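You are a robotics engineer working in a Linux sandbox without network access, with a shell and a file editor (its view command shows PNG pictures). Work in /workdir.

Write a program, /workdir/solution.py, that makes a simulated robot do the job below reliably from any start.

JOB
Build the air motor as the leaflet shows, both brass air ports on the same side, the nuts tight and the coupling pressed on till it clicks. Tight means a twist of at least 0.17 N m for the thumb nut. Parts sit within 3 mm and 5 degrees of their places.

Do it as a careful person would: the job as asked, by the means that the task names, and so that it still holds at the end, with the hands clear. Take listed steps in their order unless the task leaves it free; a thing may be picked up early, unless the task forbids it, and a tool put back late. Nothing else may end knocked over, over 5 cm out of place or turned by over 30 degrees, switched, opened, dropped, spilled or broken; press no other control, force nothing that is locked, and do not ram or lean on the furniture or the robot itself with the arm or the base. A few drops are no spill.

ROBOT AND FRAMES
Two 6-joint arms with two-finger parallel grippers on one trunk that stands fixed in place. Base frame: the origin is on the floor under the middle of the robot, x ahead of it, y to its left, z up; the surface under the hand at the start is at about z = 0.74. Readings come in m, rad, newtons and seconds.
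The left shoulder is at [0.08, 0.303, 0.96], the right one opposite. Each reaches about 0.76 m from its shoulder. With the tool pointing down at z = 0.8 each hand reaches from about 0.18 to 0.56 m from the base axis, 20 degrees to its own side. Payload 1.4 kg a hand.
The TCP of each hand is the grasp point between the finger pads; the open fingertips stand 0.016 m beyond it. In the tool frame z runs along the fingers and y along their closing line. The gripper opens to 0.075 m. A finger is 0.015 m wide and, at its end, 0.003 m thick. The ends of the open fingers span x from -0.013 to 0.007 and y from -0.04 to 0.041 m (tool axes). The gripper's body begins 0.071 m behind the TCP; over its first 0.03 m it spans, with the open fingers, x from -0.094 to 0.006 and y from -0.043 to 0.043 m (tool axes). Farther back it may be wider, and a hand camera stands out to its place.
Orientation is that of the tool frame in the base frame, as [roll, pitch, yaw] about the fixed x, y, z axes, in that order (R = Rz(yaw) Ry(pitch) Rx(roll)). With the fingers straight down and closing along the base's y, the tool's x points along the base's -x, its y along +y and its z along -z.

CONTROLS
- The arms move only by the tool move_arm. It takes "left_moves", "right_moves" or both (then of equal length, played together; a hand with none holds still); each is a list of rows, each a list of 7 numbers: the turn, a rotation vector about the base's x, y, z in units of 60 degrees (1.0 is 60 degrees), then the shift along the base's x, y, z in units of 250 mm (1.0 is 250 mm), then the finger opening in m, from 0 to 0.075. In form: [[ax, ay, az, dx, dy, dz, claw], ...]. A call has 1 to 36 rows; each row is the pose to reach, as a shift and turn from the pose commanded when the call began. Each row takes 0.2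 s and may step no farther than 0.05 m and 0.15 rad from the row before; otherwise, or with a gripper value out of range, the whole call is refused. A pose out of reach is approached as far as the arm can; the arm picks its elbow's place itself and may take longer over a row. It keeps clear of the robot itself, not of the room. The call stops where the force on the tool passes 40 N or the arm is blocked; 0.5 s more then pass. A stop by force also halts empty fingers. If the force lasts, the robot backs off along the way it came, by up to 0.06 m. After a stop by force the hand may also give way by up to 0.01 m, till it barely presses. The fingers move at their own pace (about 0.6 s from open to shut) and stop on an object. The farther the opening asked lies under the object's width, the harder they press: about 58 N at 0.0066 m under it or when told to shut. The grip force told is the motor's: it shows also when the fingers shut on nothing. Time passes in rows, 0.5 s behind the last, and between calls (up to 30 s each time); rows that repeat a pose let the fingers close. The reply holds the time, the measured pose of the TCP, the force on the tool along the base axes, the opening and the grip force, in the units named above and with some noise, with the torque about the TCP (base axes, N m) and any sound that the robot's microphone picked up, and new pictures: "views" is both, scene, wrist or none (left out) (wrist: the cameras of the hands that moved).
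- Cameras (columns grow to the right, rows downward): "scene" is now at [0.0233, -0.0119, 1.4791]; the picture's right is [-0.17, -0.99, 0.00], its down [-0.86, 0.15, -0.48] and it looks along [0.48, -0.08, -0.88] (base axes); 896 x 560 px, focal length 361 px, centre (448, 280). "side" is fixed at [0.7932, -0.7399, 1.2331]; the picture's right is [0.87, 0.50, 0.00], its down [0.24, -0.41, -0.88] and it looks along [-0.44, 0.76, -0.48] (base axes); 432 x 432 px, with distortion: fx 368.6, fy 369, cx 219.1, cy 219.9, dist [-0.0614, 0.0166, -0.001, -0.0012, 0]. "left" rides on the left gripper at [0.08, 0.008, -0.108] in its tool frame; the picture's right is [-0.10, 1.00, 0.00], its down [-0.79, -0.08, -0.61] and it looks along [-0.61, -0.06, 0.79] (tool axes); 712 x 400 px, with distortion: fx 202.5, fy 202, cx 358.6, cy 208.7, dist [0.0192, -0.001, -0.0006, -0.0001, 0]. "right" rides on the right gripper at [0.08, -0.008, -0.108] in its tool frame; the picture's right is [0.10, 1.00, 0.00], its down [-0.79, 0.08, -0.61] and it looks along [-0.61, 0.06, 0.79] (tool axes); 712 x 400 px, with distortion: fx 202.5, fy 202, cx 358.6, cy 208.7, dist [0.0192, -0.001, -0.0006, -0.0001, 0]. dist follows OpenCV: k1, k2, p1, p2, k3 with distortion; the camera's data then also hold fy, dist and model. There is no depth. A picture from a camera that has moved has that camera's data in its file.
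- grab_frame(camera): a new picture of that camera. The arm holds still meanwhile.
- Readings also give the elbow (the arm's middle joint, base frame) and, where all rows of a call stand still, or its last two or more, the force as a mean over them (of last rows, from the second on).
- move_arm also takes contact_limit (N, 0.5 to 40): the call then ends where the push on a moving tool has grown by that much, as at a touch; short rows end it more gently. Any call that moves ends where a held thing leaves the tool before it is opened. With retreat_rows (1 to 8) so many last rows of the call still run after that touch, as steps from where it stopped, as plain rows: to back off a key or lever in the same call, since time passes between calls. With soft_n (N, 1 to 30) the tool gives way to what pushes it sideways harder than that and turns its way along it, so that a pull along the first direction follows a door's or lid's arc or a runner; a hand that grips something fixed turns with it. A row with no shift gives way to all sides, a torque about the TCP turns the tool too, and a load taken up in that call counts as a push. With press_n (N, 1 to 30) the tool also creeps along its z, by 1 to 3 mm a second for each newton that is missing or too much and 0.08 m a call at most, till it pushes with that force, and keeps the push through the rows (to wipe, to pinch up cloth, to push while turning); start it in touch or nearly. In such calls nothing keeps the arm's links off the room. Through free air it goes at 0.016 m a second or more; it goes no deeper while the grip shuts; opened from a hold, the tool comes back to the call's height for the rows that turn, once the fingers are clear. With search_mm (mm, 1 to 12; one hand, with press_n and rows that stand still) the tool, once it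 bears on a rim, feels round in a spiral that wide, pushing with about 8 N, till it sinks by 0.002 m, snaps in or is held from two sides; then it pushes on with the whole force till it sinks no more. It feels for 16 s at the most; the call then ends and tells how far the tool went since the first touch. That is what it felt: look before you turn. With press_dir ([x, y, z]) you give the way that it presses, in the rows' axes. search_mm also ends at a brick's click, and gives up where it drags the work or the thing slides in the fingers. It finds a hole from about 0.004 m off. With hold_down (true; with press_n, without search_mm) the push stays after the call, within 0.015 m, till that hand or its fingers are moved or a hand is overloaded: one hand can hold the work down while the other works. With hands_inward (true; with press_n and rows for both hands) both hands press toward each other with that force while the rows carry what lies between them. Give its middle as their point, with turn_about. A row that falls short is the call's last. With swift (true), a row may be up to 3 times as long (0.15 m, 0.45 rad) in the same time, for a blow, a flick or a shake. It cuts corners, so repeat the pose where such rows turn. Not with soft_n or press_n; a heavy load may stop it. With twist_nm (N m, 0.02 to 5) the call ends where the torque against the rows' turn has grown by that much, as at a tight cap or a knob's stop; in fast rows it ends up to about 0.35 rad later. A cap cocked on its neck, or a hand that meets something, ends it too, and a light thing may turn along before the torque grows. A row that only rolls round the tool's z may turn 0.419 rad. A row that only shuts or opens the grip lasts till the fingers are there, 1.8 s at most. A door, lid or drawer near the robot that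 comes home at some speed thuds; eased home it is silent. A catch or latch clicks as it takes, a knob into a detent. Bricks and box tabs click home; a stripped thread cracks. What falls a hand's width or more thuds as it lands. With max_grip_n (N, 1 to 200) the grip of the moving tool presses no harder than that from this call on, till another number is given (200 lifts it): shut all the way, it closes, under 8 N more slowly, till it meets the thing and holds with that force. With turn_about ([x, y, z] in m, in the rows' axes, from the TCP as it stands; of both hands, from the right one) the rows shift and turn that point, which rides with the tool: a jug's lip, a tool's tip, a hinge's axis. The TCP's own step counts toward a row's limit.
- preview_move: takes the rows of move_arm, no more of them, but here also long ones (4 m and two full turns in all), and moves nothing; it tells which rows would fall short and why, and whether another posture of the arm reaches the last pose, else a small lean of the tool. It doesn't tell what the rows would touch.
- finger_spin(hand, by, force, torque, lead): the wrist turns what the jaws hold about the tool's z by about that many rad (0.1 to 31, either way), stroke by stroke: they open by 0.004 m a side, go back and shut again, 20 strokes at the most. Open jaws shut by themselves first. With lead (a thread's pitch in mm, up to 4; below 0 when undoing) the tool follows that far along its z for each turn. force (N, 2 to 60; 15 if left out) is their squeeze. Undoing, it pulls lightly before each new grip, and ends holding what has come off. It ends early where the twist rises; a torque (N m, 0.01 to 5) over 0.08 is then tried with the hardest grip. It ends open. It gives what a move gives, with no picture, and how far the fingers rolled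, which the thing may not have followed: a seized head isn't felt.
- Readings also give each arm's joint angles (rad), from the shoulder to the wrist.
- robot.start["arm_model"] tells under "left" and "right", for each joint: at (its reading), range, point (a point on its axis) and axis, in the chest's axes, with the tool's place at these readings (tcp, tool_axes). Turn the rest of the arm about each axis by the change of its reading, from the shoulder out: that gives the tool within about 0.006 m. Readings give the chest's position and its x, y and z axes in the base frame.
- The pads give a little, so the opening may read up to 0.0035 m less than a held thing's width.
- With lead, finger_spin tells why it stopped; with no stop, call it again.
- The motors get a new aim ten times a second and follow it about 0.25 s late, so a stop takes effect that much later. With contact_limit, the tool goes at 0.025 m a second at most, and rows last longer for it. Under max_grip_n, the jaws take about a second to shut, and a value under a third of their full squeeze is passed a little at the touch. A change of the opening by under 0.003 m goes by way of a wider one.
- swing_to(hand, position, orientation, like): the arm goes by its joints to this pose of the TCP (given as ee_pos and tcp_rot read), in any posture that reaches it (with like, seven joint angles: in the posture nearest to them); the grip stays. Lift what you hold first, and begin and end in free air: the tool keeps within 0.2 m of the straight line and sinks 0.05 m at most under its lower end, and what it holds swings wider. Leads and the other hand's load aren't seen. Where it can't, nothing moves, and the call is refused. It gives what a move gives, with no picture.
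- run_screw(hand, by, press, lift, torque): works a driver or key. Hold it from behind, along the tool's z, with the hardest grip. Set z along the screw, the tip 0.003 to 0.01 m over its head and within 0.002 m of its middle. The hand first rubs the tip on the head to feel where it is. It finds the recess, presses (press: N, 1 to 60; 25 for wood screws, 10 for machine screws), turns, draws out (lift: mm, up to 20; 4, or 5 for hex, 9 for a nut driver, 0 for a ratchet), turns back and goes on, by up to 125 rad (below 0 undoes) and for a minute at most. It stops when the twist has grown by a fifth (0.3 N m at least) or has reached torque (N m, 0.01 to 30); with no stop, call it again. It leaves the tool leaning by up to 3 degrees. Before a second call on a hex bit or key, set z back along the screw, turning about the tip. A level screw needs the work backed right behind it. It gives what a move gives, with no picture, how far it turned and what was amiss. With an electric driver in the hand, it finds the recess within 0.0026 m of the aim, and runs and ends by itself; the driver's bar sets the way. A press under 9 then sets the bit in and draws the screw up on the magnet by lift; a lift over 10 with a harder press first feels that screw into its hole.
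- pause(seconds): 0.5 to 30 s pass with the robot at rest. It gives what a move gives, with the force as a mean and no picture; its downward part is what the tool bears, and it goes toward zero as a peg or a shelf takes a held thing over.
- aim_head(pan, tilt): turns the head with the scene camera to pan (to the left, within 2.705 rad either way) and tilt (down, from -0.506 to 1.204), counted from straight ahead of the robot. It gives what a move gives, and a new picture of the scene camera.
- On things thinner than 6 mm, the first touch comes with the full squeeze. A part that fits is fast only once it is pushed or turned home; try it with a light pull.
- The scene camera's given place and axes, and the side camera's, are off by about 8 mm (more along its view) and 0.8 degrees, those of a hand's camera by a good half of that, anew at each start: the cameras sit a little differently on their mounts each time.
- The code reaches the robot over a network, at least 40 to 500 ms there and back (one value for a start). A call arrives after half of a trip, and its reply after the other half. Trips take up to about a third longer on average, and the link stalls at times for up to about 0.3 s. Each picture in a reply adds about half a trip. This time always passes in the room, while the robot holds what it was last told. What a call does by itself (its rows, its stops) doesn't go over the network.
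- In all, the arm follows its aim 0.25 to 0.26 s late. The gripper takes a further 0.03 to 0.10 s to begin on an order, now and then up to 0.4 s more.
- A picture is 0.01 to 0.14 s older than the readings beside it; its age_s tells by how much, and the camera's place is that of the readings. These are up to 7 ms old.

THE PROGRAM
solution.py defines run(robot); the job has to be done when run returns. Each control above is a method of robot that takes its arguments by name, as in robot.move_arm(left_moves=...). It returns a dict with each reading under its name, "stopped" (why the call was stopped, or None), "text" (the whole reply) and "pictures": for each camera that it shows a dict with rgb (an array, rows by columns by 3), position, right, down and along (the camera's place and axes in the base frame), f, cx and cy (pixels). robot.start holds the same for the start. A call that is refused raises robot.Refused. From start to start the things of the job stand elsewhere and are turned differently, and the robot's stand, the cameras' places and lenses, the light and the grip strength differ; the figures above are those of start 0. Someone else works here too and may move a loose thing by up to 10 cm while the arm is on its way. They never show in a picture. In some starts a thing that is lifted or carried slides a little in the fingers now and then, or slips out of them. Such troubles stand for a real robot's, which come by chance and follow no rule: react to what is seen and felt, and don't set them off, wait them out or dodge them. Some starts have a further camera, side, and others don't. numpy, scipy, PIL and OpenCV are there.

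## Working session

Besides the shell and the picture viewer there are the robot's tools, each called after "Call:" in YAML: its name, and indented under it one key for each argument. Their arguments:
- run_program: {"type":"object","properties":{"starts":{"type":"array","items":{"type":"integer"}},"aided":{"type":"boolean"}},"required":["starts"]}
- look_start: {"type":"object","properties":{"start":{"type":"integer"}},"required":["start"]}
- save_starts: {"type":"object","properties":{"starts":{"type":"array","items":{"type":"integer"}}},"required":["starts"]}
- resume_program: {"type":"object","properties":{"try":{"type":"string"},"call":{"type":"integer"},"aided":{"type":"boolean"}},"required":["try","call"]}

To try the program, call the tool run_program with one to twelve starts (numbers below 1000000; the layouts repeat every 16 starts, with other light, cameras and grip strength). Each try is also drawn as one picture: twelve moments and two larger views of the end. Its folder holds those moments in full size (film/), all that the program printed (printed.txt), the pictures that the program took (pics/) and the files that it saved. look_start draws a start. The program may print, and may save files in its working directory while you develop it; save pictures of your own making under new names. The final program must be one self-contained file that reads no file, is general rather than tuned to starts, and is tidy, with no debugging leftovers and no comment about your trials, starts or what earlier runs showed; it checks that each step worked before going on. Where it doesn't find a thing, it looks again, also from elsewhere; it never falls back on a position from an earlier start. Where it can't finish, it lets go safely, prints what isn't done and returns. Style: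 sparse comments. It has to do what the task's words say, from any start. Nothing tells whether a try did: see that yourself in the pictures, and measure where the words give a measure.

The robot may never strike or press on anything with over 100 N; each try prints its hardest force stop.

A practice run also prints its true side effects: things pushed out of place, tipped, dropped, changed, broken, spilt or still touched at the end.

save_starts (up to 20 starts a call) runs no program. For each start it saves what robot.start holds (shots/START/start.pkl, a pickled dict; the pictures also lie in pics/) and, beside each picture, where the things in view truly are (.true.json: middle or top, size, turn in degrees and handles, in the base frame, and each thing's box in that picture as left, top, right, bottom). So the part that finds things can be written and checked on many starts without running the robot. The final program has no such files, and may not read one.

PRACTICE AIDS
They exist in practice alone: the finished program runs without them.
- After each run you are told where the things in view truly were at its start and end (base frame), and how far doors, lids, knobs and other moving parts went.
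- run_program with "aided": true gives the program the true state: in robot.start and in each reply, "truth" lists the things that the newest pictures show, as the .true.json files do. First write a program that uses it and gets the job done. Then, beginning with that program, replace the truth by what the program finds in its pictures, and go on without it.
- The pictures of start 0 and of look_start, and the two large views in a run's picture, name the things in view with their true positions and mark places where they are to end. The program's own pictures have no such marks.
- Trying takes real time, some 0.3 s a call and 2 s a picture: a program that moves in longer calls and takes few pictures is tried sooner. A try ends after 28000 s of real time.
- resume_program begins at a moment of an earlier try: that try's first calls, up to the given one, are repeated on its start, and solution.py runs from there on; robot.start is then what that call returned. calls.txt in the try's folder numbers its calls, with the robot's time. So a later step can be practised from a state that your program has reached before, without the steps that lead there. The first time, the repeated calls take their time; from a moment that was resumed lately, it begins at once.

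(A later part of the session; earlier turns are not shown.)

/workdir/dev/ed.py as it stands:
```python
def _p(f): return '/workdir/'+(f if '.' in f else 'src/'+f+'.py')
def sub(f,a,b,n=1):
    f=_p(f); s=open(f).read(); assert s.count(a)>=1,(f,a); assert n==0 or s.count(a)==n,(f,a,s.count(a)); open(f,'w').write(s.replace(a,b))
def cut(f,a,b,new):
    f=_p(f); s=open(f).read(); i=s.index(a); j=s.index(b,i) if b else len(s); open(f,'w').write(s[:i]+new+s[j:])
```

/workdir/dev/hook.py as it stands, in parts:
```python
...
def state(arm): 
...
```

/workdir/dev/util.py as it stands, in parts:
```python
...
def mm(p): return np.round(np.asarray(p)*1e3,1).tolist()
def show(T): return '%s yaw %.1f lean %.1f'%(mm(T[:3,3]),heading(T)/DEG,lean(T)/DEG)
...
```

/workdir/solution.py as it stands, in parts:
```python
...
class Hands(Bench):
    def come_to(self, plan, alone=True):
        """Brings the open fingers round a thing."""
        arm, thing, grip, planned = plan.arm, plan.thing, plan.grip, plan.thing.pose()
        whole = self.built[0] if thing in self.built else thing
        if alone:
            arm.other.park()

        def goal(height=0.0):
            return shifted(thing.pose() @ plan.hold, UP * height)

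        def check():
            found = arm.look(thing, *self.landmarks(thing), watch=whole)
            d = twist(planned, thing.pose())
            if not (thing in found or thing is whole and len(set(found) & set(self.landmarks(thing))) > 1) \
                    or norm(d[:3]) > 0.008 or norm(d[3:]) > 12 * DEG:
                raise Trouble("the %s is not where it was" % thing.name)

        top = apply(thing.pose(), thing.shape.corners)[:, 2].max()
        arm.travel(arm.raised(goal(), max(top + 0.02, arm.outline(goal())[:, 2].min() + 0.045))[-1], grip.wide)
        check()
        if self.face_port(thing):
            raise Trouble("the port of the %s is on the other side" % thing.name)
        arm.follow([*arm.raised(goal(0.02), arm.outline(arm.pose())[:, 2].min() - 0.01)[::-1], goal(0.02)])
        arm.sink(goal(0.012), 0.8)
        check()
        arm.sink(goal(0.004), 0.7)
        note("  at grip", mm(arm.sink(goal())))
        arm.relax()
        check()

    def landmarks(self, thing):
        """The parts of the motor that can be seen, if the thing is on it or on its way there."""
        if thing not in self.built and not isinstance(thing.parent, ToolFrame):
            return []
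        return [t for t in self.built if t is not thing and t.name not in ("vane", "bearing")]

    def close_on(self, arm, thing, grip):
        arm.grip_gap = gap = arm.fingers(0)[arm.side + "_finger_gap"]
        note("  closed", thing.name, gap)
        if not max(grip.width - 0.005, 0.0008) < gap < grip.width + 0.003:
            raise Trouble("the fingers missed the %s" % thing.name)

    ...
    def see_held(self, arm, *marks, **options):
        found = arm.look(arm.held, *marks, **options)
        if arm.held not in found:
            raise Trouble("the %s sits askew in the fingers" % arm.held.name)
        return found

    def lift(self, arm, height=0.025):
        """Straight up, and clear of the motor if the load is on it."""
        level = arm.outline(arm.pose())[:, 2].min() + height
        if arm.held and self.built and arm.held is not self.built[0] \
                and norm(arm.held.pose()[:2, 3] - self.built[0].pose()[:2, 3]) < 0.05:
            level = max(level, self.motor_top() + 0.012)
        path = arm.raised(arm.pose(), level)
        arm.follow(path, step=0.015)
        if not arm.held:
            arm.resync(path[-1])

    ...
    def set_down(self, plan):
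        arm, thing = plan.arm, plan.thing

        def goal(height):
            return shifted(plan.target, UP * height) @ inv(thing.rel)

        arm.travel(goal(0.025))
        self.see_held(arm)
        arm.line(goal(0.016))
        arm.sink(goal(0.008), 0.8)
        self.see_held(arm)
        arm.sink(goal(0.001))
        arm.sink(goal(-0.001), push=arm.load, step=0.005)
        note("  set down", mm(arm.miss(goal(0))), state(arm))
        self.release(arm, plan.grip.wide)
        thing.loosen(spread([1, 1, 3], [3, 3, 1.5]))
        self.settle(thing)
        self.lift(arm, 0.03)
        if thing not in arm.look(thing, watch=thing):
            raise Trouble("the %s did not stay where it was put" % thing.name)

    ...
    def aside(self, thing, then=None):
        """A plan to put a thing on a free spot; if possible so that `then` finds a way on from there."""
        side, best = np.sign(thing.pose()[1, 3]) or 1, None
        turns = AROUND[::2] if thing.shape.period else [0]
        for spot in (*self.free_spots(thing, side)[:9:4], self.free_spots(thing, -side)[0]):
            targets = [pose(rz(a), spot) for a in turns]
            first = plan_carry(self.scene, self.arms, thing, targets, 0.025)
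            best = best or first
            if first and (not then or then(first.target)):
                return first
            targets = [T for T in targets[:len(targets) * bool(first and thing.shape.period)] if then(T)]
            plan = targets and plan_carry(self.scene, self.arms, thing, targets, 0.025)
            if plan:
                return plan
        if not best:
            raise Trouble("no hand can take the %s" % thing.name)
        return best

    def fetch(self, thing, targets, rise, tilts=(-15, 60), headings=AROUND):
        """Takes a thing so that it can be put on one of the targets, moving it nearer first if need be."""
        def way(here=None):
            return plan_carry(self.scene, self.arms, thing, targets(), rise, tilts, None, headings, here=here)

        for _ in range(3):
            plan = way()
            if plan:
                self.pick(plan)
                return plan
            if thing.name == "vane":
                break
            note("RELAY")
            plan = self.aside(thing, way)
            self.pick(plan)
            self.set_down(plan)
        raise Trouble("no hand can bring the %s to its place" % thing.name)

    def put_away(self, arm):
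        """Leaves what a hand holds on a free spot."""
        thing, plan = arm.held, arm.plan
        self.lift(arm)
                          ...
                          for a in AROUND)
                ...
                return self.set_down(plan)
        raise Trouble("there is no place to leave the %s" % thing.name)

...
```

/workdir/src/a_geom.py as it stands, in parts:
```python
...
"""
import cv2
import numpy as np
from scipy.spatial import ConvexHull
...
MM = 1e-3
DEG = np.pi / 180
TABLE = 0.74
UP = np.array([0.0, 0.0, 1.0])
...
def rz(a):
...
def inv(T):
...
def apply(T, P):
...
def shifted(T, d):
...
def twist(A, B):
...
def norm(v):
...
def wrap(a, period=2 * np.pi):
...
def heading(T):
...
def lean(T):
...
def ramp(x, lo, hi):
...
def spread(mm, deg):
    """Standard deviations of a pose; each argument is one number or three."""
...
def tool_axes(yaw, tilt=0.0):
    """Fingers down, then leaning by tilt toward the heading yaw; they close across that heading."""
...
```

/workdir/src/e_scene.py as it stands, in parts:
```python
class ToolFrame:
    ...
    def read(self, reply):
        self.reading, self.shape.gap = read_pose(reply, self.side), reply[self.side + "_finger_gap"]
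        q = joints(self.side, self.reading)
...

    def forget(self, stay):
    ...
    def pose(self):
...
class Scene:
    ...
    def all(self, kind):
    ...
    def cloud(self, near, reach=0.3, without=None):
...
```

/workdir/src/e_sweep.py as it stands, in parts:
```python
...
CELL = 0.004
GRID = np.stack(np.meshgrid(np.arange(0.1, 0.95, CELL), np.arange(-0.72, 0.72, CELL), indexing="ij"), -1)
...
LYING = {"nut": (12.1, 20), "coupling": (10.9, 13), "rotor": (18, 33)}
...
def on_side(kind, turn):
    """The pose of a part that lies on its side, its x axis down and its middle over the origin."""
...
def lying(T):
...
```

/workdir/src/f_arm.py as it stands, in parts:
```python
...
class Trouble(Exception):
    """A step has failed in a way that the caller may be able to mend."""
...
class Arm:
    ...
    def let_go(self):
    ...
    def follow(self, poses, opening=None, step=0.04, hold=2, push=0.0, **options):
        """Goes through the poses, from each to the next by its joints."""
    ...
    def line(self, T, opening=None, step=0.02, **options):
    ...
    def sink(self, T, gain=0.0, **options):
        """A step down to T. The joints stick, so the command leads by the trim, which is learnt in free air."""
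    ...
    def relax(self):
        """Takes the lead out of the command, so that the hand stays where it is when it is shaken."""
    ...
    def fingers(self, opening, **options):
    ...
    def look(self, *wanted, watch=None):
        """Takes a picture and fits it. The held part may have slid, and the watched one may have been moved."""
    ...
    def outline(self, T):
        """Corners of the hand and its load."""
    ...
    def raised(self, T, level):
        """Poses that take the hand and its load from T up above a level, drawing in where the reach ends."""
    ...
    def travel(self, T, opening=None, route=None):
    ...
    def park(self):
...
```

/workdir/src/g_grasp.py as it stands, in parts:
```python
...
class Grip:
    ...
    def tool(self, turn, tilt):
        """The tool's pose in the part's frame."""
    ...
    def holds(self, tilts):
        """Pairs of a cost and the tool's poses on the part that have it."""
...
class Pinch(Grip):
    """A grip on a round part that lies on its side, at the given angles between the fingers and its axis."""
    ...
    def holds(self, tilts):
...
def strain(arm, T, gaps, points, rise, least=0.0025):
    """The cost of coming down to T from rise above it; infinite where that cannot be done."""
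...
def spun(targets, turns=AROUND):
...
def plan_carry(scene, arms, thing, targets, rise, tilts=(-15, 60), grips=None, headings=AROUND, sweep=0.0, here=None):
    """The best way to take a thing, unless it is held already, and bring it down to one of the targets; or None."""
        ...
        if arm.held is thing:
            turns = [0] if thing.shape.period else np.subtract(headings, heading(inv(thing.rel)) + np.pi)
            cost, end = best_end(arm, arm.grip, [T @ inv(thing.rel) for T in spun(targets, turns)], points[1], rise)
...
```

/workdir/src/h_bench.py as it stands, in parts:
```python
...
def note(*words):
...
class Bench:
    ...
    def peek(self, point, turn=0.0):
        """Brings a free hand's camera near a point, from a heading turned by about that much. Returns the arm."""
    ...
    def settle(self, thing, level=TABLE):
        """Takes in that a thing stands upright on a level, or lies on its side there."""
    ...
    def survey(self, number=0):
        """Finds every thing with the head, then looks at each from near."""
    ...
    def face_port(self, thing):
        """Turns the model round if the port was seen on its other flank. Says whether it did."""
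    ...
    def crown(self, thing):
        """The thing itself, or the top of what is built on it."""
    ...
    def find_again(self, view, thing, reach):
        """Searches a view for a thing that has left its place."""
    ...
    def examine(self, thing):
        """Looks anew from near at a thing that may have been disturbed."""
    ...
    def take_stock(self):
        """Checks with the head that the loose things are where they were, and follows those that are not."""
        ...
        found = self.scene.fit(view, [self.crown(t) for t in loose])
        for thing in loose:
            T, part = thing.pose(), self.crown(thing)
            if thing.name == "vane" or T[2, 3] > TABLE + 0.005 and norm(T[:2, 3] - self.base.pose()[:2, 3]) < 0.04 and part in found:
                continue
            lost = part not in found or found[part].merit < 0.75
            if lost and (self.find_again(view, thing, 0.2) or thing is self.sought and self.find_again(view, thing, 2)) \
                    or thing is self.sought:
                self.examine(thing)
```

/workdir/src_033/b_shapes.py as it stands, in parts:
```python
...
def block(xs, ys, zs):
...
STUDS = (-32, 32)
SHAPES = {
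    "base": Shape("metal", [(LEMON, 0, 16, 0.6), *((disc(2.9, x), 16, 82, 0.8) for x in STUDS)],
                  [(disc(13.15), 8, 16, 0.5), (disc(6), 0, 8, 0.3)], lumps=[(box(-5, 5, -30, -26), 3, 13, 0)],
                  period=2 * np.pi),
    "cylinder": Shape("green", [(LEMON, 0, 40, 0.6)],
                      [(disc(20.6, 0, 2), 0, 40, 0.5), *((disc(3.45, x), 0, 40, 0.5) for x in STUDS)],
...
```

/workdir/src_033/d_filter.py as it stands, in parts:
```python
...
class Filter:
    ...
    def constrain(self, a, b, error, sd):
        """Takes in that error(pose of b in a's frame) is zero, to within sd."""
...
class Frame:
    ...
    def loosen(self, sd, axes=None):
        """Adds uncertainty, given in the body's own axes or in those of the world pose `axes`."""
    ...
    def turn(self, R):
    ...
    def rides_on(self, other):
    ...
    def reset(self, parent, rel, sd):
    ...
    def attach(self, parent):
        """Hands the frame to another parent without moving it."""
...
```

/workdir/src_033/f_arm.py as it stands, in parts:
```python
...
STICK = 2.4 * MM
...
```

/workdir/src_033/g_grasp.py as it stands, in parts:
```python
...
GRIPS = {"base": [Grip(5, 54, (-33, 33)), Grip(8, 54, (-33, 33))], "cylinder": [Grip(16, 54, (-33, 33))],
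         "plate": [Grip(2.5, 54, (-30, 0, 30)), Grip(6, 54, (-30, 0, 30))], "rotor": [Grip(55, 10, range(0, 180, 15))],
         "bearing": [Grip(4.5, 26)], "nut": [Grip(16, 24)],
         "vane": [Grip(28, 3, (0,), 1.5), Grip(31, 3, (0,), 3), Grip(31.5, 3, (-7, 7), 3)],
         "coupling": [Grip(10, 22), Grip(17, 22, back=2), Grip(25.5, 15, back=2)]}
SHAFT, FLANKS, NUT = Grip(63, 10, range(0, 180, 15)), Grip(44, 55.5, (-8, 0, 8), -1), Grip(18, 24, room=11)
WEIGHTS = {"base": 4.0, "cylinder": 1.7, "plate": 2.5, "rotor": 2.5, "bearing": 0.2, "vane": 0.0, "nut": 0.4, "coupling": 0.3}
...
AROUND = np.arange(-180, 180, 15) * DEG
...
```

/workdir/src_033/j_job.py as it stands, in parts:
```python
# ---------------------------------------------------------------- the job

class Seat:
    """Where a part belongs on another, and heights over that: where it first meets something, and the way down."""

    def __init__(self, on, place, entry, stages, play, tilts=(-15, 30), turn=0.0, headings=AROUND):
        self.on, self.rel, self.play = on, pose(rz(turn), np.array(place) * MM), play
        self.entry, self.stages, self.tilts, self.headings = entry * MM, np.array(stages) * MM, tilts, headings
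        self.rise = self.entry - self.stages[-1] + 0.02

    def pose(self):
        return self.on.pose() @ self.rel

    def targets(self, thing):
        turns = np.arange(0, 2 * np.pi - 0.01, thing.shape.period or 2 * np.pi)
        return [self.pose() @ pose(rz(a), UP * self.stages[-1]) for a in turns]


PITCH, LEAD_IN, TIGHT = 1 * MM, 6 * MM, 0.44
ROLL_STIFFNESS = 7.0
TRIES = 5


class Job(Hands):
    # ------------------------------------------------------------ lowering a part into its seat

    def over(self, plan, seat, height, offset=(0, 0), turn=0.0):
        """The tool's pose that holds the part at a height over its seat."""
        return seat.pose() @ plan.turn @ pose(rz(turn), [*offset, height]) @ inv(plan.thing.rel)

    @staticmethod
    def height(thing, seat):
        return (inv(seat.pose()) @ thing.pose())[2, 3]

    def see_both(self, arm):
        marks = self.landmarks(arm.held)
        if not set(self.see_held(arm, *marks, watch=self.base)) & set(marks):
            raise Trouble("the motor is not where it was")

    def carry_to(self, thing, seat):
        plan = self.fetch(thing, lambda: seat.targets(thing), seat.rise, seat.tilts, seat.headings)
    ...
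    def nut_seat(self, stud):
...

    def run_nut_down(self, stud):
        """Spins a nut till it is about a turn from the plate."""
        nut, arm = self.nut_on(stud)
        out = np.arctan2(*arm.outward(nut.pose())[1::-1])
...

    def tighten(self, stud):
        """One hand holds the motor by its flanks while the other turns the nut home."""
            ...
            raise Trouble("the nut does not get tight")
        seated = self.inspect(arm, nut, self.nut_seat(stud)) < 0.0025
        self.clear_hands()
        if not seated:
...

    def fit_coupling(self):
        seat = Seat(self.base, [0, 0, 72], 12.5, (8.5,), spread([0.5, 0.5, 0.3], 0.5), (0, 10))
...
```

```bash
cd /workdir; grep -h "FOUND" runs/03[0-3]_start*/dev.log | cut -c1-170; python3 - <<'E'
exec(open('/workdir/dev/ed.py').read())
cut('h_bench','        for thing in loose:\n            T, part',None,'''        for thing in loose:
            T, match = thing.pose(), found.get(self.crown(thing))
            if match and T[2, 3] > TABLE + 0.005 and norm(T[:2, 3] - self.base.pose()[:2, 3]) < 0.04:
                continue
            doubtful = not match or match.merit < 0.75
            if thing is self.sought:
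                if doubtful and not self.find_again(view, thing, 0.2):
                    self.find_again(view, thing, 2)
                self.examine(thing)
            elif doubtful and thing.name != "vane" and self.find_again(view, thing, 0.2):
                self.examine(thing)
''')
E
cat > src/i_hands.py <<'E'
# ---------------------------------------------------------------- taking and leaving things

class Hands(Bench):
    def come_to(self, plan, alone=True):
        """Brings the open fingers round a thing."""
        arm, thing, grip, planned = plan.arm, plan.thing, plan.grip, plan.thing.pose()
        self.sought = whole = self.base if thing in self.built else thing
        if alone:
            arm.other.park()

        def goal(height=0.0):
            return shifted(thing.pose() @ plan.hold, UP * height)

        def check(most):
            found = arm.look(thing, *self.landmarks(thing), watch=whole)
            d = twist(planned, thing.pose())
            if not (thing in found or thing is whole and len(set(found) & set(self.landmarks(thing))) > 1) \
                    or norm(d[:3]) > most or norm(d[3:]) > 12 * DEG:
                raise Trouble("the %s is not where it was" % thing.name)

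        top = apply(thing.pose(), thing.shape.corners)[:, 2].max()
        arm.travel(arm.raised(goal(), max(top + 0.02, arm.outline(goal())[:, 2].min() + 0.045))[-1], grip.wide)
        check(0.02)
        if self.face_port(thing):
            raise Trouble("the port of the %s is on the other side" % thing.name)
        if norm(twist(planned, thing.pose())[:3]) > 0.005 and \
                strain(arm, goal(), [grip.wide], self.scene.cloud(planned[:3, 3], 0.3, whole), 0.02, 0.001) == np.inf:
            raise Trouble("the %s is not where it was" % thing.name)
        planned = thing.pose()
        arm.follow([*arm.raised(goal(0.02), arm.outline(arm.pose())[:, 2].min() - 0.01)[::-1], goal(0.02)])
        for again in range(3):
            if again:
                arm.line(goal(0.02))
            arm.sink(goal(0.012), 0.8)
            check(0.01)
            arm.sink(goal(0.004), 0.7)
            arm.sink(goal(), 0.3)
            arm.relax()
            check(0.01)
            miss = arm.miss(goal())
            note("  at grip", mm(miss))
            if abs(miss[2]) < 0.0015 + 0.0005 * again and norm(miss[:2]) < 0.0025 + 0.0005 * again:
                break
        if norm(miss) > 0.007:
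            raise Trouble("the fingers do not get round the %s" % thing.name)

    def landmarks(self, thing):
        """The parts of the motor that can be seen, if the thing is on it or on its way there."""
        if thing not in self.built and not isinstance(thing.parent, ToolFrame):
            return []
        return [t for t in self.built if t is not thing and t.name not in ("vane", "bearing")]

    @staticmethod
    def close_on(arm, thing, grip):
        arm.grip, arm.grip_gap = grip, arm.fingers(0)[arm.side + "_finger_gap"]
        note("  closed", thing.name, arm.grip_gap)
        if not max(grip.width - 0.005, 0.0008) < arm.grip_gap < grip.width + 0.003:
            raise Trouble("the fingers missed the %s" % thing.name)

    def pick(self, plan):
        arm, thing, grip = plan.arm, plan.thing, plan.grip
        note("PICK", thing.name, arm.side, "%.2f" % plan.cost, show(thing.pose() @ plan.hold), show(plan.target @ plan.hold))
        if arm.held is thing:
            return
        self.come_to(plan)
        self.close_on(arm, thing, grip)
        arm.held, arm.load = thing, sum(WEIGHTS[t.name] for t in self.scene.things if t.rides_on(thing))
        thing.attach(arm.tool)
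        thing.loosen(spread([0.4, 2, 0.3], [2, 0.7, 2]), arm.pose())
        arm.tool.forget(0.7)
        point = [0, 0, grip.tip + 0.004]
        self.filter.constrain(arm.tool, thing, lambda T: [apply(T, point)[1], T[1, 2]], [0.2 * MM, 0.4 * DEG])
        if thing.name == "vane":
            self.filter.constrain(arm.tool, thing, lambda T: T[1, 0], 0.3 * DEG)
        self.lift(arm)
        self.see_held(arm)

    @staticmethod
    def see_held(arm, *marks, watch=None):
        found = arm.look(arm.held, *marks, watch=watch)
        if arm.held not in found:
            raise Trouble("the %s sits askew in the fingers" % arm.held.name)
        return found

    def lift(self, arm, height=0.025):
        """Straight up, and clear of the motor if the load is on it."""
        level = arm.outline(arm.pose())[:, 2].min() + height
        if arm.held and self.built and arm.held is not self.base \
                and norm(arm.held.pose()[:2, 3] - self.base.pose()[:2, 3]) < 0.05:
            path = arm.raised(arm.pose(), max(level, self.motor_top() + 0.012), straight=True)
        else:
            path = arm.raised(arm.pose(), level)
        arm.follow(path, step=0.015)

    def motor_top(self):
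        return max(apply(t.pose(), t.shape.corners)[:, 2].max() for t in self.built)

    @staticmethod
    def release(arm, opening):
        arm.load = 0.0
        arm.relax()
        arm.let_go()
        arm.fingers(opening)
        arm.tool.forget(0.7)

    def set_down(self, plan):
        arm, thing = plan.arm, plan.thing

        def goal(height):
            return shifted(plan.target, UP * height) @ inv(thing.rel)

        arm.travel(goal(0.025))
        arm.look(thing)
        arm.line(goal(0.016))
        arm.sink(goal(0.008), 0.8)
        arm.look(thing)
        arm.sink(goal(0.001))
        arm.sink(goal(-0.001), push=arm.load, step=0.005)
        note("  set down", mm(arm.miss(goal(0))), state(arm))
        self.release(arm, plan.grip.wide)
        self.sought = thing
        thing.loosen(spread([1, 1, 3], [3, 3, 1.5]), pose(None, thing.pose()[:3, 3]))
        self.settle(thing)
        self.lift(arm, 0.03)
        if isinstance(plan.grip, Pinch):
            self.examine(thing)
        elif thing not in arm.look(thing, watch=thing):
            raise Trouble("the %s did not stay where it was put" % thing.name)

    def move(self, plan):
        self.pick(plan)
        self.set_down(plan)

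    def free_spots(self, thing, side):
        """Places on the bench, away from the motor, that the hand on that side reaches; the best first."""
        P = self.scene.cloud(np.array([0.3, 0, TABLE]), 0.7, thing)[::3, :2]
        spots = np.array(block(np.arange(0.28, 0.47, 0.02), side * np.arange(0.1, 0.47, 0.02), [TABLE]))
        spots = spots[self.top[tuple(np.round((spots[:, :2] - GRID[0, 0]) / CELL).astype(int).T)] > 0]
        room = np.array([min(norm(P - s[:2]).min(), norm(s[:2] - self.site[:2, 3]) - 0.06) for s in spots])
        score, best = np.minimum(room - thing.shape.radius, 0.07) - 0.15 * norm(spots[:, :2] - [0.36, 0.2 * side]), []
        for i in np.argsort(-score):
            if room[i] > thing.shape.radius + 0.01 and all(norm(spots[i] - s) > 0.05 for s in best):
                best.append(spots[i])
        return best

    def aside(self, thing, rests, grips=None, then=None, spots=3):
        """A plan to leave a thing in one of its rests on a free spot; if possible so that `then` finds a way on from there."""
        side, best = np.sign(thing.pose()[1, 3]) or 1, None
        for spot in self.free_spots(thing, side)[:spots] + self.free_spots(thing, -side)[:spots // 3]:
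            targets = [shifted(T, spot) for T in rests]
            first = plan_carry(self.scene, self.arms, thing, targets, 0.025, grips=grips)
            best = best or first
            if first and (not then or then(first.target)):
                return first
            targets = [T for T in targets if first and len(targets) > 1 and then(T)]
            plan = targets and plan_carry(self.scene, self.arms, thing, targets, 0.025, grips=grips)
            if plan:
                return plan
        return best

    def stand_up(self, thing):
        """A plan that sets a fallen part upright, or else lays it down where that can be done."""
        upright, grips = spun([np.eye(4)], AROUND), [Pinch(thing.name, (52, 57, 62, -42, -36, -30))]
        plan = self.aside(thing, upright, grips, spots=9)
        if plan:
            return plan
        spots = self.free_spots(thing, np.sign(thing.pose()[1, 3]) or 1)[:4]

        def then(here):
            return plan_carry(self.scene, self.arms, thing, [shifted(T, here[:3, 3] * [1, 1, 0] + UP * TABLE) for T in upright],
                              0.025, grips=grips, here=here)

        return self.aside(thing, [on_side(thing.name, a) for a in AROUND[::2]],
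                          [Pinch(thing.name, (90, 110, 70, 130, -90, -70, -110, -50))], then, 6)

    def set_aside(self, thing, then=None):
        if lying(thing.pose()) and thing.name in LYING:
            plan = self.stand_up(thing)
        else:
            plan = self.aside(thing, spun([np.eye(4)], AROUND[::2] if thing.shape.period else [0]), then=then)
        if not plan:
            raise Trouble("no hand can take the %s" % thing.name)
        self.move(plan)

    def fetch(self, thing, targets, rise, tilts=(-15, 60), headings=AROUND):
        """Takes a thing so that it can be put on one of the targets, moving it to a better place first if need be."""
        def way(here=None):
            return plan_carry(self.scene, self.arms, thing, targets(), rise, tilts, None, headings, here=here)

        for _ in range(4):
            for arm in self.arms:
                if arm.held and arm.held.name != "vane" and (arm.held is not thing or isinstance(arm.grip, Pinch) or not way()):
                    self.put_away(arm)
            plan = None if thing.parent is self.world and lying(thing.pose()) else way()
            if plan:
                self.pick(plan)
                return plan
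            if thing.name == "vane":
                break
            note("RELAY")
            self.set_aside(thing, way)
        raise Trouble("no hand can bring the %s to its place" % thing.name)

    def put_away(self, arm):
        """Leaves what a hand holds on a free spot."""
        thing, rests = arm.held, spun([np.eye(4)], AROUND if arm.held.shape.period else [0])
        self.lift(arm)
        plan = self.aside(thing, rests, spots=12)
        if not plan and isinstance(arm.grip, Pinch):
            plan = self.aside(thing, [on_side(thing.name, a) for a in AROUND], spots=12)
        if not plan:
            raise Trouble("there is no place to leave the %s" % thing.name)
        self.set_down(plan)

    def clear_hands(self, keep=()):
        """Lets go of everything but the kinds of things to keep, and parks the arms."""
        for arm in sorted(self.arms, key=lambda a: -a.pose()[2, 3]):
            low = arm.outline(arm.pose())[:, 2].min()
            if arm.held and arm.held.name not in keep:
                self.put_away(arm)
            elif low < 0.85:
                arm.relax()
                if not arm.held:
                    arm.fingers(max(arm.opening, min(0.075, arm.tool.shape.gap + 0.012)))
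                self.lift(arm, 0.855 - low)
            arm.park()
E
```

```text
   5   21.2   FOUND cylinder [494.7, -8.1, 739.9] yaw -148.0 lean 0.1 -> [498.0, -11.4, 739.2] yaw 38.7 lean 1.0 0.88
 460  766.5   FOUND nut [634.1, 15.0, 739.9] yaw -0.0 lean 0.1 -> [642.5, 70.7, 740.0] yaw 0.0 lean 0.0 1.17
 848 1517.0   FOUND coupling [767.0, 295.0, 740.1] yaw -0.2 lean 0.0 -> [823.2, 227.2, 740.0] yaw -0.0 lean 0.0 1.10
 458  848.0   FOUND nut [478.3, -292.2, 740.0] yaw 0.0 lean 0.1 -> [522.5, -289.5, 740.0] yaw 0.0 lean 0.0 0.91
 186  351.6   FOUND vane [343.3, 197.8, 740.0] yaw -60.4 lean 0.0 -> [329.1, 190.2, 740.0] yaw 120.3 lean 0.1 1.03
 115  200.8   FOUND cylinder [382.1, 281.8, 740.0] yaw 171.0 lean 0.1 -> [350.2, 343.4, 740.0] yaw 169.2 lean 0.2 1.27
```

```bash
cd /workdir; python3 - <<'E'
exec(open('/workdir/dev/ed.py').read())
sub('a_geom','import cv2\n','from contextlib import suppress\n\nimport cv2\n')
sub('i_hands','''            path = arm.raised(arm.pose(), max(level, self.motor_top() + 0.012), straight=True)
        else:
            path = arm.raised(arm.pose(), level)
        arm.follow(path, step=0.015)
''','''            level = max(level, self.motor_top() + 0.012)
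        arm.follow(arm.raised(arm.pose(), level), step=0.015)
''')
sub('i_hands','if abs(miss[2]) < 0.0015 + 0.0005 * again','if abs(miss[2]) < 0.0013 + 0.0005 * again')
sub('g_grasp','turns = [0] if thing.shape.period else np','turns = [0] if thing.shape.period or lying(targets[0]) else np')
sub('i_hands','''        spots = self.free_spots(thing, np.sign(thing.pose()[1, 3]) or 1)[:4]

        def then(here):
            return plan_carry(self.scene, self.arms, thing, [shifted(T, here[:3, 3] * [1, 1, 0] + UP * TABLE) for T in upright],
                              0.025, grips=grips, here=here)
''','''
        def then(here):
            points = self.scene.cloud(here[:3, 3], 0.3, thing)
            return any(strain(arm, here @ hold, [grips[0].wide], points, 0.025) < 2
                       for arm in self.arms for hold in grips[0].holds(None)[0][1])
''')
sub('h_bench','''            if thing is self.sought:
                if doubtful and not self.find_again(view, thing, 0.2):
                    self.find_again(view, thing, 2)
                self.examine(thing)
            elif doubtful and thing.name != "vane" and self.find_again(view, thing, 0.2):
                self.examine(thing)
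''','''            if thing is self.sought:
                if doubtful and not self.find_again(view, thing, 0.2):
                    self.find_again(view, thing, 2)
            elif not doubtful or thing.name == "vane" or not self.find_again(view, thing, 0.2):
                continue
            with suppress(Trouble):
                self.examine(thing)
''')
s=open('/workdir/src/j_job.py').read()
nuts=s[s.index('    @staticmethod\n    def on_nut'):s.index('    def fit_coupling')]
nuts=nuts.replace('''    def run_nut_down(self, stud):''','''    def run_nut_down(self, seat):''').replace('self.nut_on(stud)','self.nut_on(seat)').replace('def tighten(self, stud)','def tighten(self, seat)')
nuts=nuts.replace('''        seated = self.inspect(arm, nut, self.nut_seat(stud)) < 0.0025
''','''        seated = self.inspect(arm, seat) < 0.0025
''')
head='''# ---------------------------------------------------------------- the job

class Seat:
    """Where a kind of part belongs on another. Heights are over that place, in mm: the part first meets something at
    `entry`, is lowered by `stages`, and may be left under `enough`. It ends with the given play (mm, degrees)."""

    def __init__(self, kind, on, place, entry, stages, enough, play, tilts=(-15, 30), turn=0.0, headings=AROUND):
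        self.kind, self.on, self.rel, self.play = kind, on, pose(rz(turn), np.array(place) * MM), spread(*play)
        self.entry, self.stages, self.enough = entry * MM, np.array(stages) * MM, enough * MM
        self.tilts, self.headings, self.rise = tilts, headings, self.entry - self.stages[-1] + 0.02
        self.thing = self.arm = self.hold = self.turn = None

    def pose(self):
        return self.on.pose() @ self.rel

    def targets(self):
        turns = np.arange(0, 2 * np.pi - 0.01, SHAPES[self.kind].period or 2 * np.pi)
        return spun([shifted(self.pose(), UP * self.stages[-1])], turns)

    def over(self, height, offset=(0, 0), turn=0.0):
        """The tool's pose that holds the part at a height. The rotor keeps to the middle of the bore till it is low."""
        T = self.pose() @ self.turn @ pose(rz(turn), [*offset, height]) @ inv(self.thing.rel)
        return shifted(T, self.on.pose()[:3, 1] * 0.002 * ramp(height, 0.01, 0.013) * (self.kind == "rotor"))

    def height(self):
        return (inv(self.pose()) @ self.thing.pose())[2, 3]

    def filled(self):
        """Whether the part has got there and is out of the fingers."""
        return bool(self.thing) and self.thing is not self.arm.held \\
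            and norm((inv(self.pose()) @ self.thing.pose())[:2, 3]) < 0.006


PITCH, LEAD_IN, TIGHT = 1 * MM, 6 * MM, 0.44
ROLL_STIFFNESS = 7.0
TRIES = 6


class Job(Hands):
    # ------------------------------------------------------------ lowering a part into its seat

    def loose(self, kind):
        return min((t for t in self.scene.all(kind) if t not in self.built),
                   key=lambda t: (t.parent is self.world, t is not self.sought, norm(t.pose()[:2, 3] - [0.3, 0])))

    def see_both(self, arm):
        marks = self.landmarks(arm.held)
        if not set(self.see_held(arm, *marks, watch=self.base)) & set(marks):
            self.sought = self.base
            raise Trouble("the motor is not where it was")

    def carry_to(self, seat):
        seat.thing = None
        plan = self.fetch(self.loose(seat.kind), seat.targets, seat.rise, seat.tilts, seat.headings)
        seat.thing, seat.arm, seat.hold = plan.thing, plan.arm, plan.target @ plan.hold
        seat.turn = pose(rz(heading(inv(seat.pose()) @ plan.target)))
        T = seat.over(seat.entry + 0.02)
        plan.arm.other.park()
        plan.arm.travel([T, *plan.arm.raised(T, self.motor_top() + 0.012)][-1])
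        self.see_both(plan.arm)

    def line_up(self, seat):
        """Brings the part to rest just over the opening."""
        arm = seat.arm
        for _ in range(3):
            arm.line(seat.over(seat.entry + 0.016))
            arm.trim = -STICK * UP
            arm.sink(seat.over(seat.entry + 0.009), 0.8)
            arm.sink(seat.over(seat.entry + 0.005), 0.6)
            self.see_both(arm)
            if norm(arm.miss(seat.over(seat.entry + 0.005))) < 0.003:
                break
        arm.sink(seat.over(seat.entry + 0.003), 0.5)
        arm.sink(seat.over(seat.entry + 0.0015), 0.5)
        note("  lined up", mm(arm.miss(seat.over(seat.entry + 0.0015))), state(arm))

    def wiggle(self, arm, at, radius, turn, push):
        """Pushes down while circling and twisting about the pose at(offset, turn), which frees a part from a chamfer."""
        angles = np.arange(19) * np.pi / 3
        radii = radius * np.minimum(angles / (2 * np.pi), 1) * np.minimum((angles[-1] - angles) / 3, 1)
        poses = [at(r * rz(a)[:2, 0], turn * np.sin(a * 2 / 3)) for a, r in zip(angles, radii)]
        self.base.loosen(spread([0.7, 0.7, 0], [0, 0, 1]))
        arm.follow([shifted(T, arm.trim * [1, 1, 0]) for T in poses], push=push)

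    def lower(self, seat, height):
        """Lets the part down to a height. Says whether it got there."""
        arm, near = seat.arm, height + min(0.002, 0.4 * (seat.enough - seat.stages[-1]))
        arm.sink(seat.over(height), step=0.003)
        note("  lower", seat.kind, mm(height), mm((inv(seat.pose()) @ seat.thing.pose())[:3, 3]), state(arm))
        for radius, goal in ((0.002, near), (0.004, max(near, seat.enough))):
            if seat.height() > goal:
                self.wiggle(arm, lambda *way: seat.over(height, *way), radius, (1.5 if seat.thing.shape.period else 6) * DEG, 2)
                note("  wiggle", mm(radius), mm((inv(seat.pose()) @ seat.thing.pose())[:3, 3]), state(arm))
        return seat.height() < height + 0.002

    def insert(self, seat):
        """Fetches a part and lowers it as far as it goes. It stays in the fingers."""
        self.carry_to(seat)
        for _ in range(3):
            self.line_up(seat)
            for height in seat.stages:
                if not self.lower(seat, height):
                    break
            if seat.height() < seat.enough:
                return
            seat.thing.loosen(spread([0.4, 0, 0.4], [0, 1.5, 0]), seat.arm.pose())
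        raise Trouble("the %s does not go in" % seat.kind)

    def leave(self, seat):
        self.release(seat.arm, seat.arm.grip.narrow)
        self.lift(seat.arm, 0.03)

    def assume(self, seat, height=0.0):
        """Takes it that the part is at a height over its seat."""
        seat.thing.reset(seat.on, seat.rel @ pose(None, UP * height), seat.play)
        if seat.thing not in self.built:
            self.built.append(seat.thing)

    def inspect(self, arm, seat, height=0.0):
        """How far the part stands over that height, as a hand's camera sees it; infinite if it is not there."""
        thing, cocks = seat.thing, seat.kind == "bearing"
        if not arm or norm(arm.pose()[:3, 3] - seat.pose()[:3, 3]) > 0.16:
            arm = self.peek(seat.pose()[:3, 3], 0 if arm else 40 * DEG)
        self.assume(seat, height)
        self.base.loosen(spread([0.7, 0.7, 0], [0, 0, 0.7]))
        thing.loosen(spread([0.2, 0.2, 4], [6, 6, 0] if cocks else [1.5, 1.5, 0]))
        found = arm.look(thing, *self.landmarks(thing), watch=self.base)
        rel = inv(seat.pose()) @ thing.pose()
        note("INSPECT", thing.name, thing in found, show(rel))
        return rel[2, 3] - height + cocks * thing.shape.radius * np.sin(lean(rel)) if thing in found else np.inf

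    def confirm(self, seat, most, height=0.0):
        """Makes sure that a part that was left is down in its seat. If not, it counts as loose again."""
        if self.inspect(seat.arm, seat, height) > most and self.inspect(None, seat, height) > most:
            self.sought, seat.thing = seat.thing, None
            self.built.remove(self.sought)
            self.sought.attach(self.world)
            raise Trouble("the %s is not in its seat" % seat.kind)
        self.assume(seat, height)

    def press(self, seat, axes, top, opening, force, radius=0.0):
        """Pushes with the fingertips toward the height top over a seat. Says whether they got there."""
        arm = seat.arm

        def goal(height, offset=(0, 0)):
            return pose(axes, apply(seat.pose(), [*offset, top + height]) - 0.016 * axes[:, 2])

        self.assume(seat)
        if norm(arm.miss(goal(0.022))[:2]) > 0.02:
            arm.other.park()
            arm.travel(arm.raised(goal(0), self.motor_top() + 0.025)[-1], opening)
        arm.line(goal(0.022), opening)
        arm.look(*self.landmarks(seat.thing), watch=self.base)
        arm.trim = -STICK * UP
        arm.sink(goal(0.014), 0.8)
        with suppress(Stopped):
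            arm.sink(goal(0), step=0.004)
            arm.sink(goal(0), push=force, step=0.008)
            if radius:
                self.wiggle(arm, lambda offset, _: goal(0, offset), radius, 0, force)
        down = arm.miss(goal(0))[2] > -0.0025
        note("  press", mm(arm.miss(goal(0))), state(arm))
        arm.relax()
        self.lift(arm, 0.03)
        return down

    # ------------------------------------------------------------ the steps

    def choose_site(self):
        """The motor is built where both hands reach it, its ports facing away, so that each can work at one stud."""
        def cost(spot):
            return 8 * norm(spot[:2] - [0.34, 0]) + sum(1 + 9 * ("rack" in t.name) for t in self.in_the_way(spot))

        self.site = pose(rz(np.pi / 2), min(np.array(block((0.32, 0.34, 0.36), np.linspace(-0.04, 0.04, 5), [TABLE])), key=cost))

    def in_the_way(self, spot):
        return [t for t in self.scene.things if not t.rides_on(self.base)
                and norm(apply(t.pose(), t.shape.skin)[:, :2] - spot[:2]).min() < 0.05 + 0.5 * t.shape.height]

    def place_base(self):
        d = twist(self.site, self.base.pose())
        if norm(d[:3]) > 0.03 or norm(d[3:]) > 20 * DEG:
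            for thing in self.in_the_way(self.site[:3, 3]):
                if "rack" not in thing.name:
                    self.set_aside(thing)
            self.set_down(self.fetch(self.base, lambda: [self.site], 0.025))
        if not self.built and self.face_port(self.base):
            raise Trouble("the port of the base is on the other side")
        self.built = self.built or [self.base]

    def fit_part(self, seat):
        if not seat.filled():
            self.insert(seat)
            with suppress(Stopped):
                seat.arm.sink(seat.over(0), push=seat.arm.load + 3)
            note("  home", mm(seat.height()), state(seat.arm))
            self.leave(seat)
        self.confirm(seat, 0.003)

    def fit_bearing(self, seat):
        if not seat.filled():
            self.insert(seat)
            self.leave(seat)
        for force, radius in ((6, 0), (14, 0.0015), (20, 0.0025)):
            down = self.press(seat, tool_axes(heading(seat.hold) + np.pi), 0.008, 0.016, force, radius)
            seat.arm.fingers(0.04)
            if down and self.inspect(seat.arm, seat) < 0.0035:
                return self.assume(seat)
        self.confirm(seat, 0.003)

    @staticmethod
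    def turn_for(rotor, slot):
        """The turn of the rotor that brings a slot to the wide side of the bore."""
        return wrap((slot + 1) * np.pi / 2 - heading(rotor.rel))

    def turn_rotor(self, rotor, by):
        if abs(by) < 8 * DEG:
            return
        plan = plan_carry(self.scene, self.arms, rotor, [rotor.pose() @ pose(rz(by))], 0.02, (0, 0), [SHAFT], sweep=by)
        if not plan:
            raise Trouble("no hand can turn the rotor")
        arm = plan.arm
        note("TURN", by / DEG, arm.side)
        self.come_to(plan)
        self.close_on(arm, rotor, SHAFT)
        hold, start = inv(rotor.pose()) @ arm.pose(), arm.pose()
        try:
            arm.follow([rotor.pose() @ pose(rz(a)) @ hold for a in np.linspace(0, by, 2 + int(abs(by) / 0.13))[1:]])
        finally:
            rotor.turn(rz(heading(arm.pose()) - heading(start)))
            rotor.loosen(spread([0.2, 0.2, 0.1], [0.3, 0.3, 3]))
            self.base.loosen(spread([0.5, 0.5, 0], [0, 0, 0.7]))
        arm.relax()
        arm.fingers(SHAFT.wide)
        self.lift(arm)
        arm.look(rotor, *self.landmarks(rotor), watch=self.base)
        note("  rotor", show(rotor.rel))

    def fit_vane(self, seat, slot):
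        rotor = seat.on

        def cost(offset):
            total, by = 2 * offset ** 2, self.turn_for(rotor, slot) + offset
            for a in (by - 5 * DEG, by + 5 * DEG):
                targets = [rotor.pose() @ pose(rz(a)) @ inv(rotor.pose()) @ T for T in seat.targets()]
                plan = total < np.inf and plan_carry(self.scene, self.arms, self.loose("vane"), targets, seat.rise, seat.tilts)
                total += plan.cost / 2 if plan else np.inf
            return total + 0.3 * (abs(by) > 8 * DEG)

        if not seat.filled():
            self.turn_rotor(rotor, self.turn_for(rotor, slot) + min(np.array([0, 20, -20, 35, -35, 48, -48]) * DEG, key=cost))
            self.insert(seat)
            self.leave(seat)
        if self.inspect(seat.arm, seat) > 0.005:
            self.press(seat, seat.hold[:3, :3], 0.042, 0.001, 3)
            self.confirm(seat, 0.005)
        self.assume(seat)

    def start_nut(self, seat):
        if not seat.filled():
            self.insert(seat)
            seat.arm.sink(seat.over(LEAD_IN), push=2)
            self.leave(seat)
        self.confirm(seat, 0.003, LEAD_IN)

    def nut_on(self, seat):
        return seat.thing, self.left if seat.pose()[1, 3] > self.base.pose()[1, 3] else self.right

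'''
tail='''    def fit_coupling(self, seat):
        self.insert(seat)
        arm, clicked = seat.arm, False
        for push in np.arange(4, 32, 3):
            with suppress(Stopped):
                arm.sink(seat.over(max(0, seat.height() - 0.002)), push=push, step=0.01)
            note("  push", push, mm(seat.height()), state(arm))
            if clicked:
                break
            clicked = "snap" in arm.reply["text"] or "click" in arm.reply["text"]
        here = arm.pose()
        with suppress(Stopped):
            for share in (0.6, 0.3, 0):
                arm.follow([here], push=share * push, hold=0)
        if not clicked and seat.height() > 0.001:
            raise Trouble("the coupling did not click")
        self.release(arm, arm.grip.narrow)
        self.assume(seat)

    def steps(self):
        """The steps of the leaflet, as (name, method, arguments)."""
        base, rotor = self.base, self.scene.all("rotor")[0]
        yield "placing the base", self.place_base
        yield "the lower bearing", self.fit_bearing, Seat(
            "bearing", base, [0, 0, 8], 8, (4,), 5.6, ([0.15, 0.15, 0.1], 0.2), (-15, 38), headings=(0, np.pi))
        yield "the cylinder", self.fit_part, Seat(
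            "cylinder", base, [0, 0, 16], 66, (60, 48, 36, 24, 12, 4, 0), 5, ([0.4, 0.4, 0.1], [0.1, 0.1, 0.7]))
        yield "the rotor", self.fit_part, Seat(
            "rotor", base, [0, 0, 7.3], 39.5, (33, 22, 13, 10, 4, 0), 5, ([0.4, 0.4, 0.2], [0.3, 0.3, 2]), turn=np.pi / 2)
        for slot in range(4):
            a = -slot * np.pi / 2
            yield "vane %d" % (slot + 1), self.fit_vane, Seat(
                "vane", rotor, rz(a) @ [15, 0, 8.7], 39.5, (33.5, 26, 16), 28, ([1.2, 0.2, 0.3], [0.5, 1.5, 2]), (30, 65), a), slot
        for slot in (4, 5):
            yield "turning the vanes in", lambda s=slot: self.turn_rotor(rotor, self.turn_for(rotor, s))
        yield "the end plate", self.fit_part, Seat(
            "plate", base, [0, 0, 56], 28.5, (25, 20, 12, 4, 0), 5, ([0.5, 0.5, 0.1], [0.1, 0.1, 0.9]))
        yield "the upper bearing", self.fit_bearing, Seat(
            "bearing", base, [0, 0, 62], 22.5, (17, 9.5), 16, ([0.5, 0.5, 0.1], 0.2), (-15, 45))
        nuts = [Seat("nut", base, [x, 0, 70], 12, (6.5,), 9.5, ([0.15, 0.15, 0.3], 0.1), (-15, 45)) for x in STUDS]
        for name, step in (("starting", self.start_nut), ("running down", self.run_nut_down), ("tightening", self.tighten)):
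            for number, seat in enumerate(nuts):
                yield "%s nut %d" % (name, number + 1), step, seat
        yield "the coupling", self.fit_coupling, Seat(
            "coupling", base, [0, 0, 72], 12.5, (8,), 10.5, ([0.5, 0.5, 0.3], 0.5), (0, 10))

    def prepare(self):
        for number in range(2):
            with suppress(Trouble):
                return self.survey(number)
        self.survey(2)

    def attempt(self, step, *arguments):
        """Does a step. After a failure the bench is looked over, and the step is tried in another way."""
        for number in range(TRIES):
            try:
                if number:
                    self.clear_hands(GRIPS if number % 2 else ["vane"])
                    self.take_stock()
                self.place_base()
                step(*arguments)
                break
            except Exception as trouble:
                note("TROUBLE", repr(trouble), "" if isinstance(trouble, Trouble) else traceback.format_exc())
                if number == TRIES - 1:
                    raise
                for arm in self.arms:
                    arm.failures.append(arm.pose())
        self.left.failures, self.right.failures, self.sought = [], [], None
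'''
open('/workdir/src/j_job.py','w').write(head+nuts+tail)
E
sed -n '/def on_nut/,/def fit_coupling/p' src/j_job.py | head -5; grep -n "lower nut\|lower coupling\|lower bearing 4" runs/033_start{21,31,27,23,19}/dev.log | cut -c1-140
```

```text
    def on_nut(nut, yaw):
        return pose(None, nut.pose()[:3, 3]) @ NUT.tool(yaw, 0)

    def roll(self, arm, nut, to, lead=0.0, **options):
        """Turns the hand round the nut's axis to a heading. Returns the reply and how far it went clockwise."""
runs/033_start21/dev.log:62:  71  146.2   lower bearing 4.0 [0.4, 0.1, 5.6] read-cmd [-0.8, -0.3, 2.4] F [-0.6, 1.4, 1.0] Tq [0.03, -0.04, 0
runs/033_start21/dev.log:296: 463  892.2   lower nut 7.0 [1.3, -0.8, 8.9] read-cmd [-1.0, -0.4, 1.9] F [-0.7, -0.4, 0.7] Tq [-0.01, 0.01, 0.
runs/033_start21/dev.log:311: 489  936.5   lower nut 7.0 [-0.3, 0.1, 7.3] read-cmd [-1.3, -0.6, 1.5] F [-0.6, -0.4, -0.4] Tq [0.04, 0.01, -0
runs/033_start21/dev.log:467: 818 1731.8   lower coupling 8.5 [-0.1, -0.2, 10.3] read-cmd [-0.6, 0.4, 2.9] F [0.7, -0.3, 1.6] Tq [-0.03, 0.0
runs/033_start31/dev.log:72:  96  168.2   lower bearing 4.0 [0.5, -0.0, 6.6] read-cmd [1.1, -0.7, 4.9] F [0.1, -0.1, 1.7] Tq [0.06, -0.02, 0
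runs/033_start31/dev.log:291: 460  751.5   lower nut 7.0 [0.1, -0.0, 6.5] read-cmd [0.1, -0.3, 1.8] F [0.5, 0.4, 1.0] Tq [0.07, 0.01, 0.05] 
runs/033_start31/dev.log:306: 487  792.5   lower nut 7.0 [0.3, 0.1, 6.1] read-cmd [-1.5, -0.4, -0.8] F [-0.6, 0.0, -1.4] Tq [-0.15, 0.09, 0.
runs/033_start31/dev.log:462: 815 1470.0   lower coupling 8.5 [0.4, 0.3, 10.5] read-cmd [1.0, 1.9, 1.7] F [-0.7, 0.7, 0.5] Tq [-0.02, -0.02,
runs/033_start27/dev.log:63:  74  133.7   lower bearing 4.0 [0.3, -0.6, 6.3] read-cmd [0.8, -0.3, 4.5] F [2.1, -1.3, 1.1] Tq [0.02, 0.1, -0.
runs/033_start27/dev.log:68:  83  151.8   lower bearing 4.0 [0.1, 0.1, 6.6] read-cmd [1.1, 0.1, 2.6] F [-1.1, 0.7, 1.2] Tq [0.08, 0.01, 0.01
runs/033_start27/dev.log:73:  92  169.9   lower bearing 4.0 [-1.3, 0.1, 7.7] read-cmd [-1.3, 1.4, 3.0] F [-0.7, -0.1, 1.8] Tq [0.04, 0.09, -
runs/033_start27/dev.log:94: 129  236.1   lower bearing 4.0 [-0.1, 0.3, 8.3] read-cmd [0.7, 1.6, 4.4] F [0.2, 0.2, 2.2] Tq [0.01, 0.07, 0.01
runs/033_start27/dev.log:99: 138  254.3   lower bearing 4.0 [-0.2, -0.0, 7.7] read-cmd [0.5, 0.6, 5.4] F [-0.9, 0.8, 2.4] Tq [-0.03, 0.07, -
runs/033_start27/dev.log:104: 147  272.5   lower bearing 4.0 [-0.2, 0.3, 7.8] read-cmd [1.5, 0.7, 5.8] F [-0.2, 0.6, 3.0] Tq [-0.01, 0.04, -
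runs/033_start27/dev.log:124: 184  339.9   lower bearing 4.0 [0.5, -0.5, 6.4] read-cmd [0.7, 0.1, 4.5] F [-0.5, 2.1, 1.0] Tq [-0.06, -0.03, 
runs/033_start23/dev.log:64:  77  150.2   lower bearing 4.0 [-0.1, -0.8, 4.5] read-cmd [0.5, -1.1, 3.7] F [0.3, 1.0, 0.9] Tq [0.06, 0.03, 0.
runs/033_start19/dev.log:64:  75  129.6   lower bearing 4.0 [0.1, -0.7, 6.5] read-cmd [-0.8, -0.5, 2.4] F [-2.6, 1.9, 1.1] Tq [-0.05, -0.05,
runs/033_start19/dev.log:278: 438  720.6   lower nut 7.0 [0.1, -0.4, 6.3] read-cmd [-0.8, 0.5, 1.8] F [-0.8, 0.3, 0.2] Tq [0.04, 0.14, 0.01]
runs/033_start19/dev.log:293: 464  757.2   lower nut 7.0 [1.1, 0.0, 10.5] read-cmd [-0.7, 0.2, 3.9] F [-0.3, -0.2, 0.8] Tq [-0.05, -0.01, 0.
```

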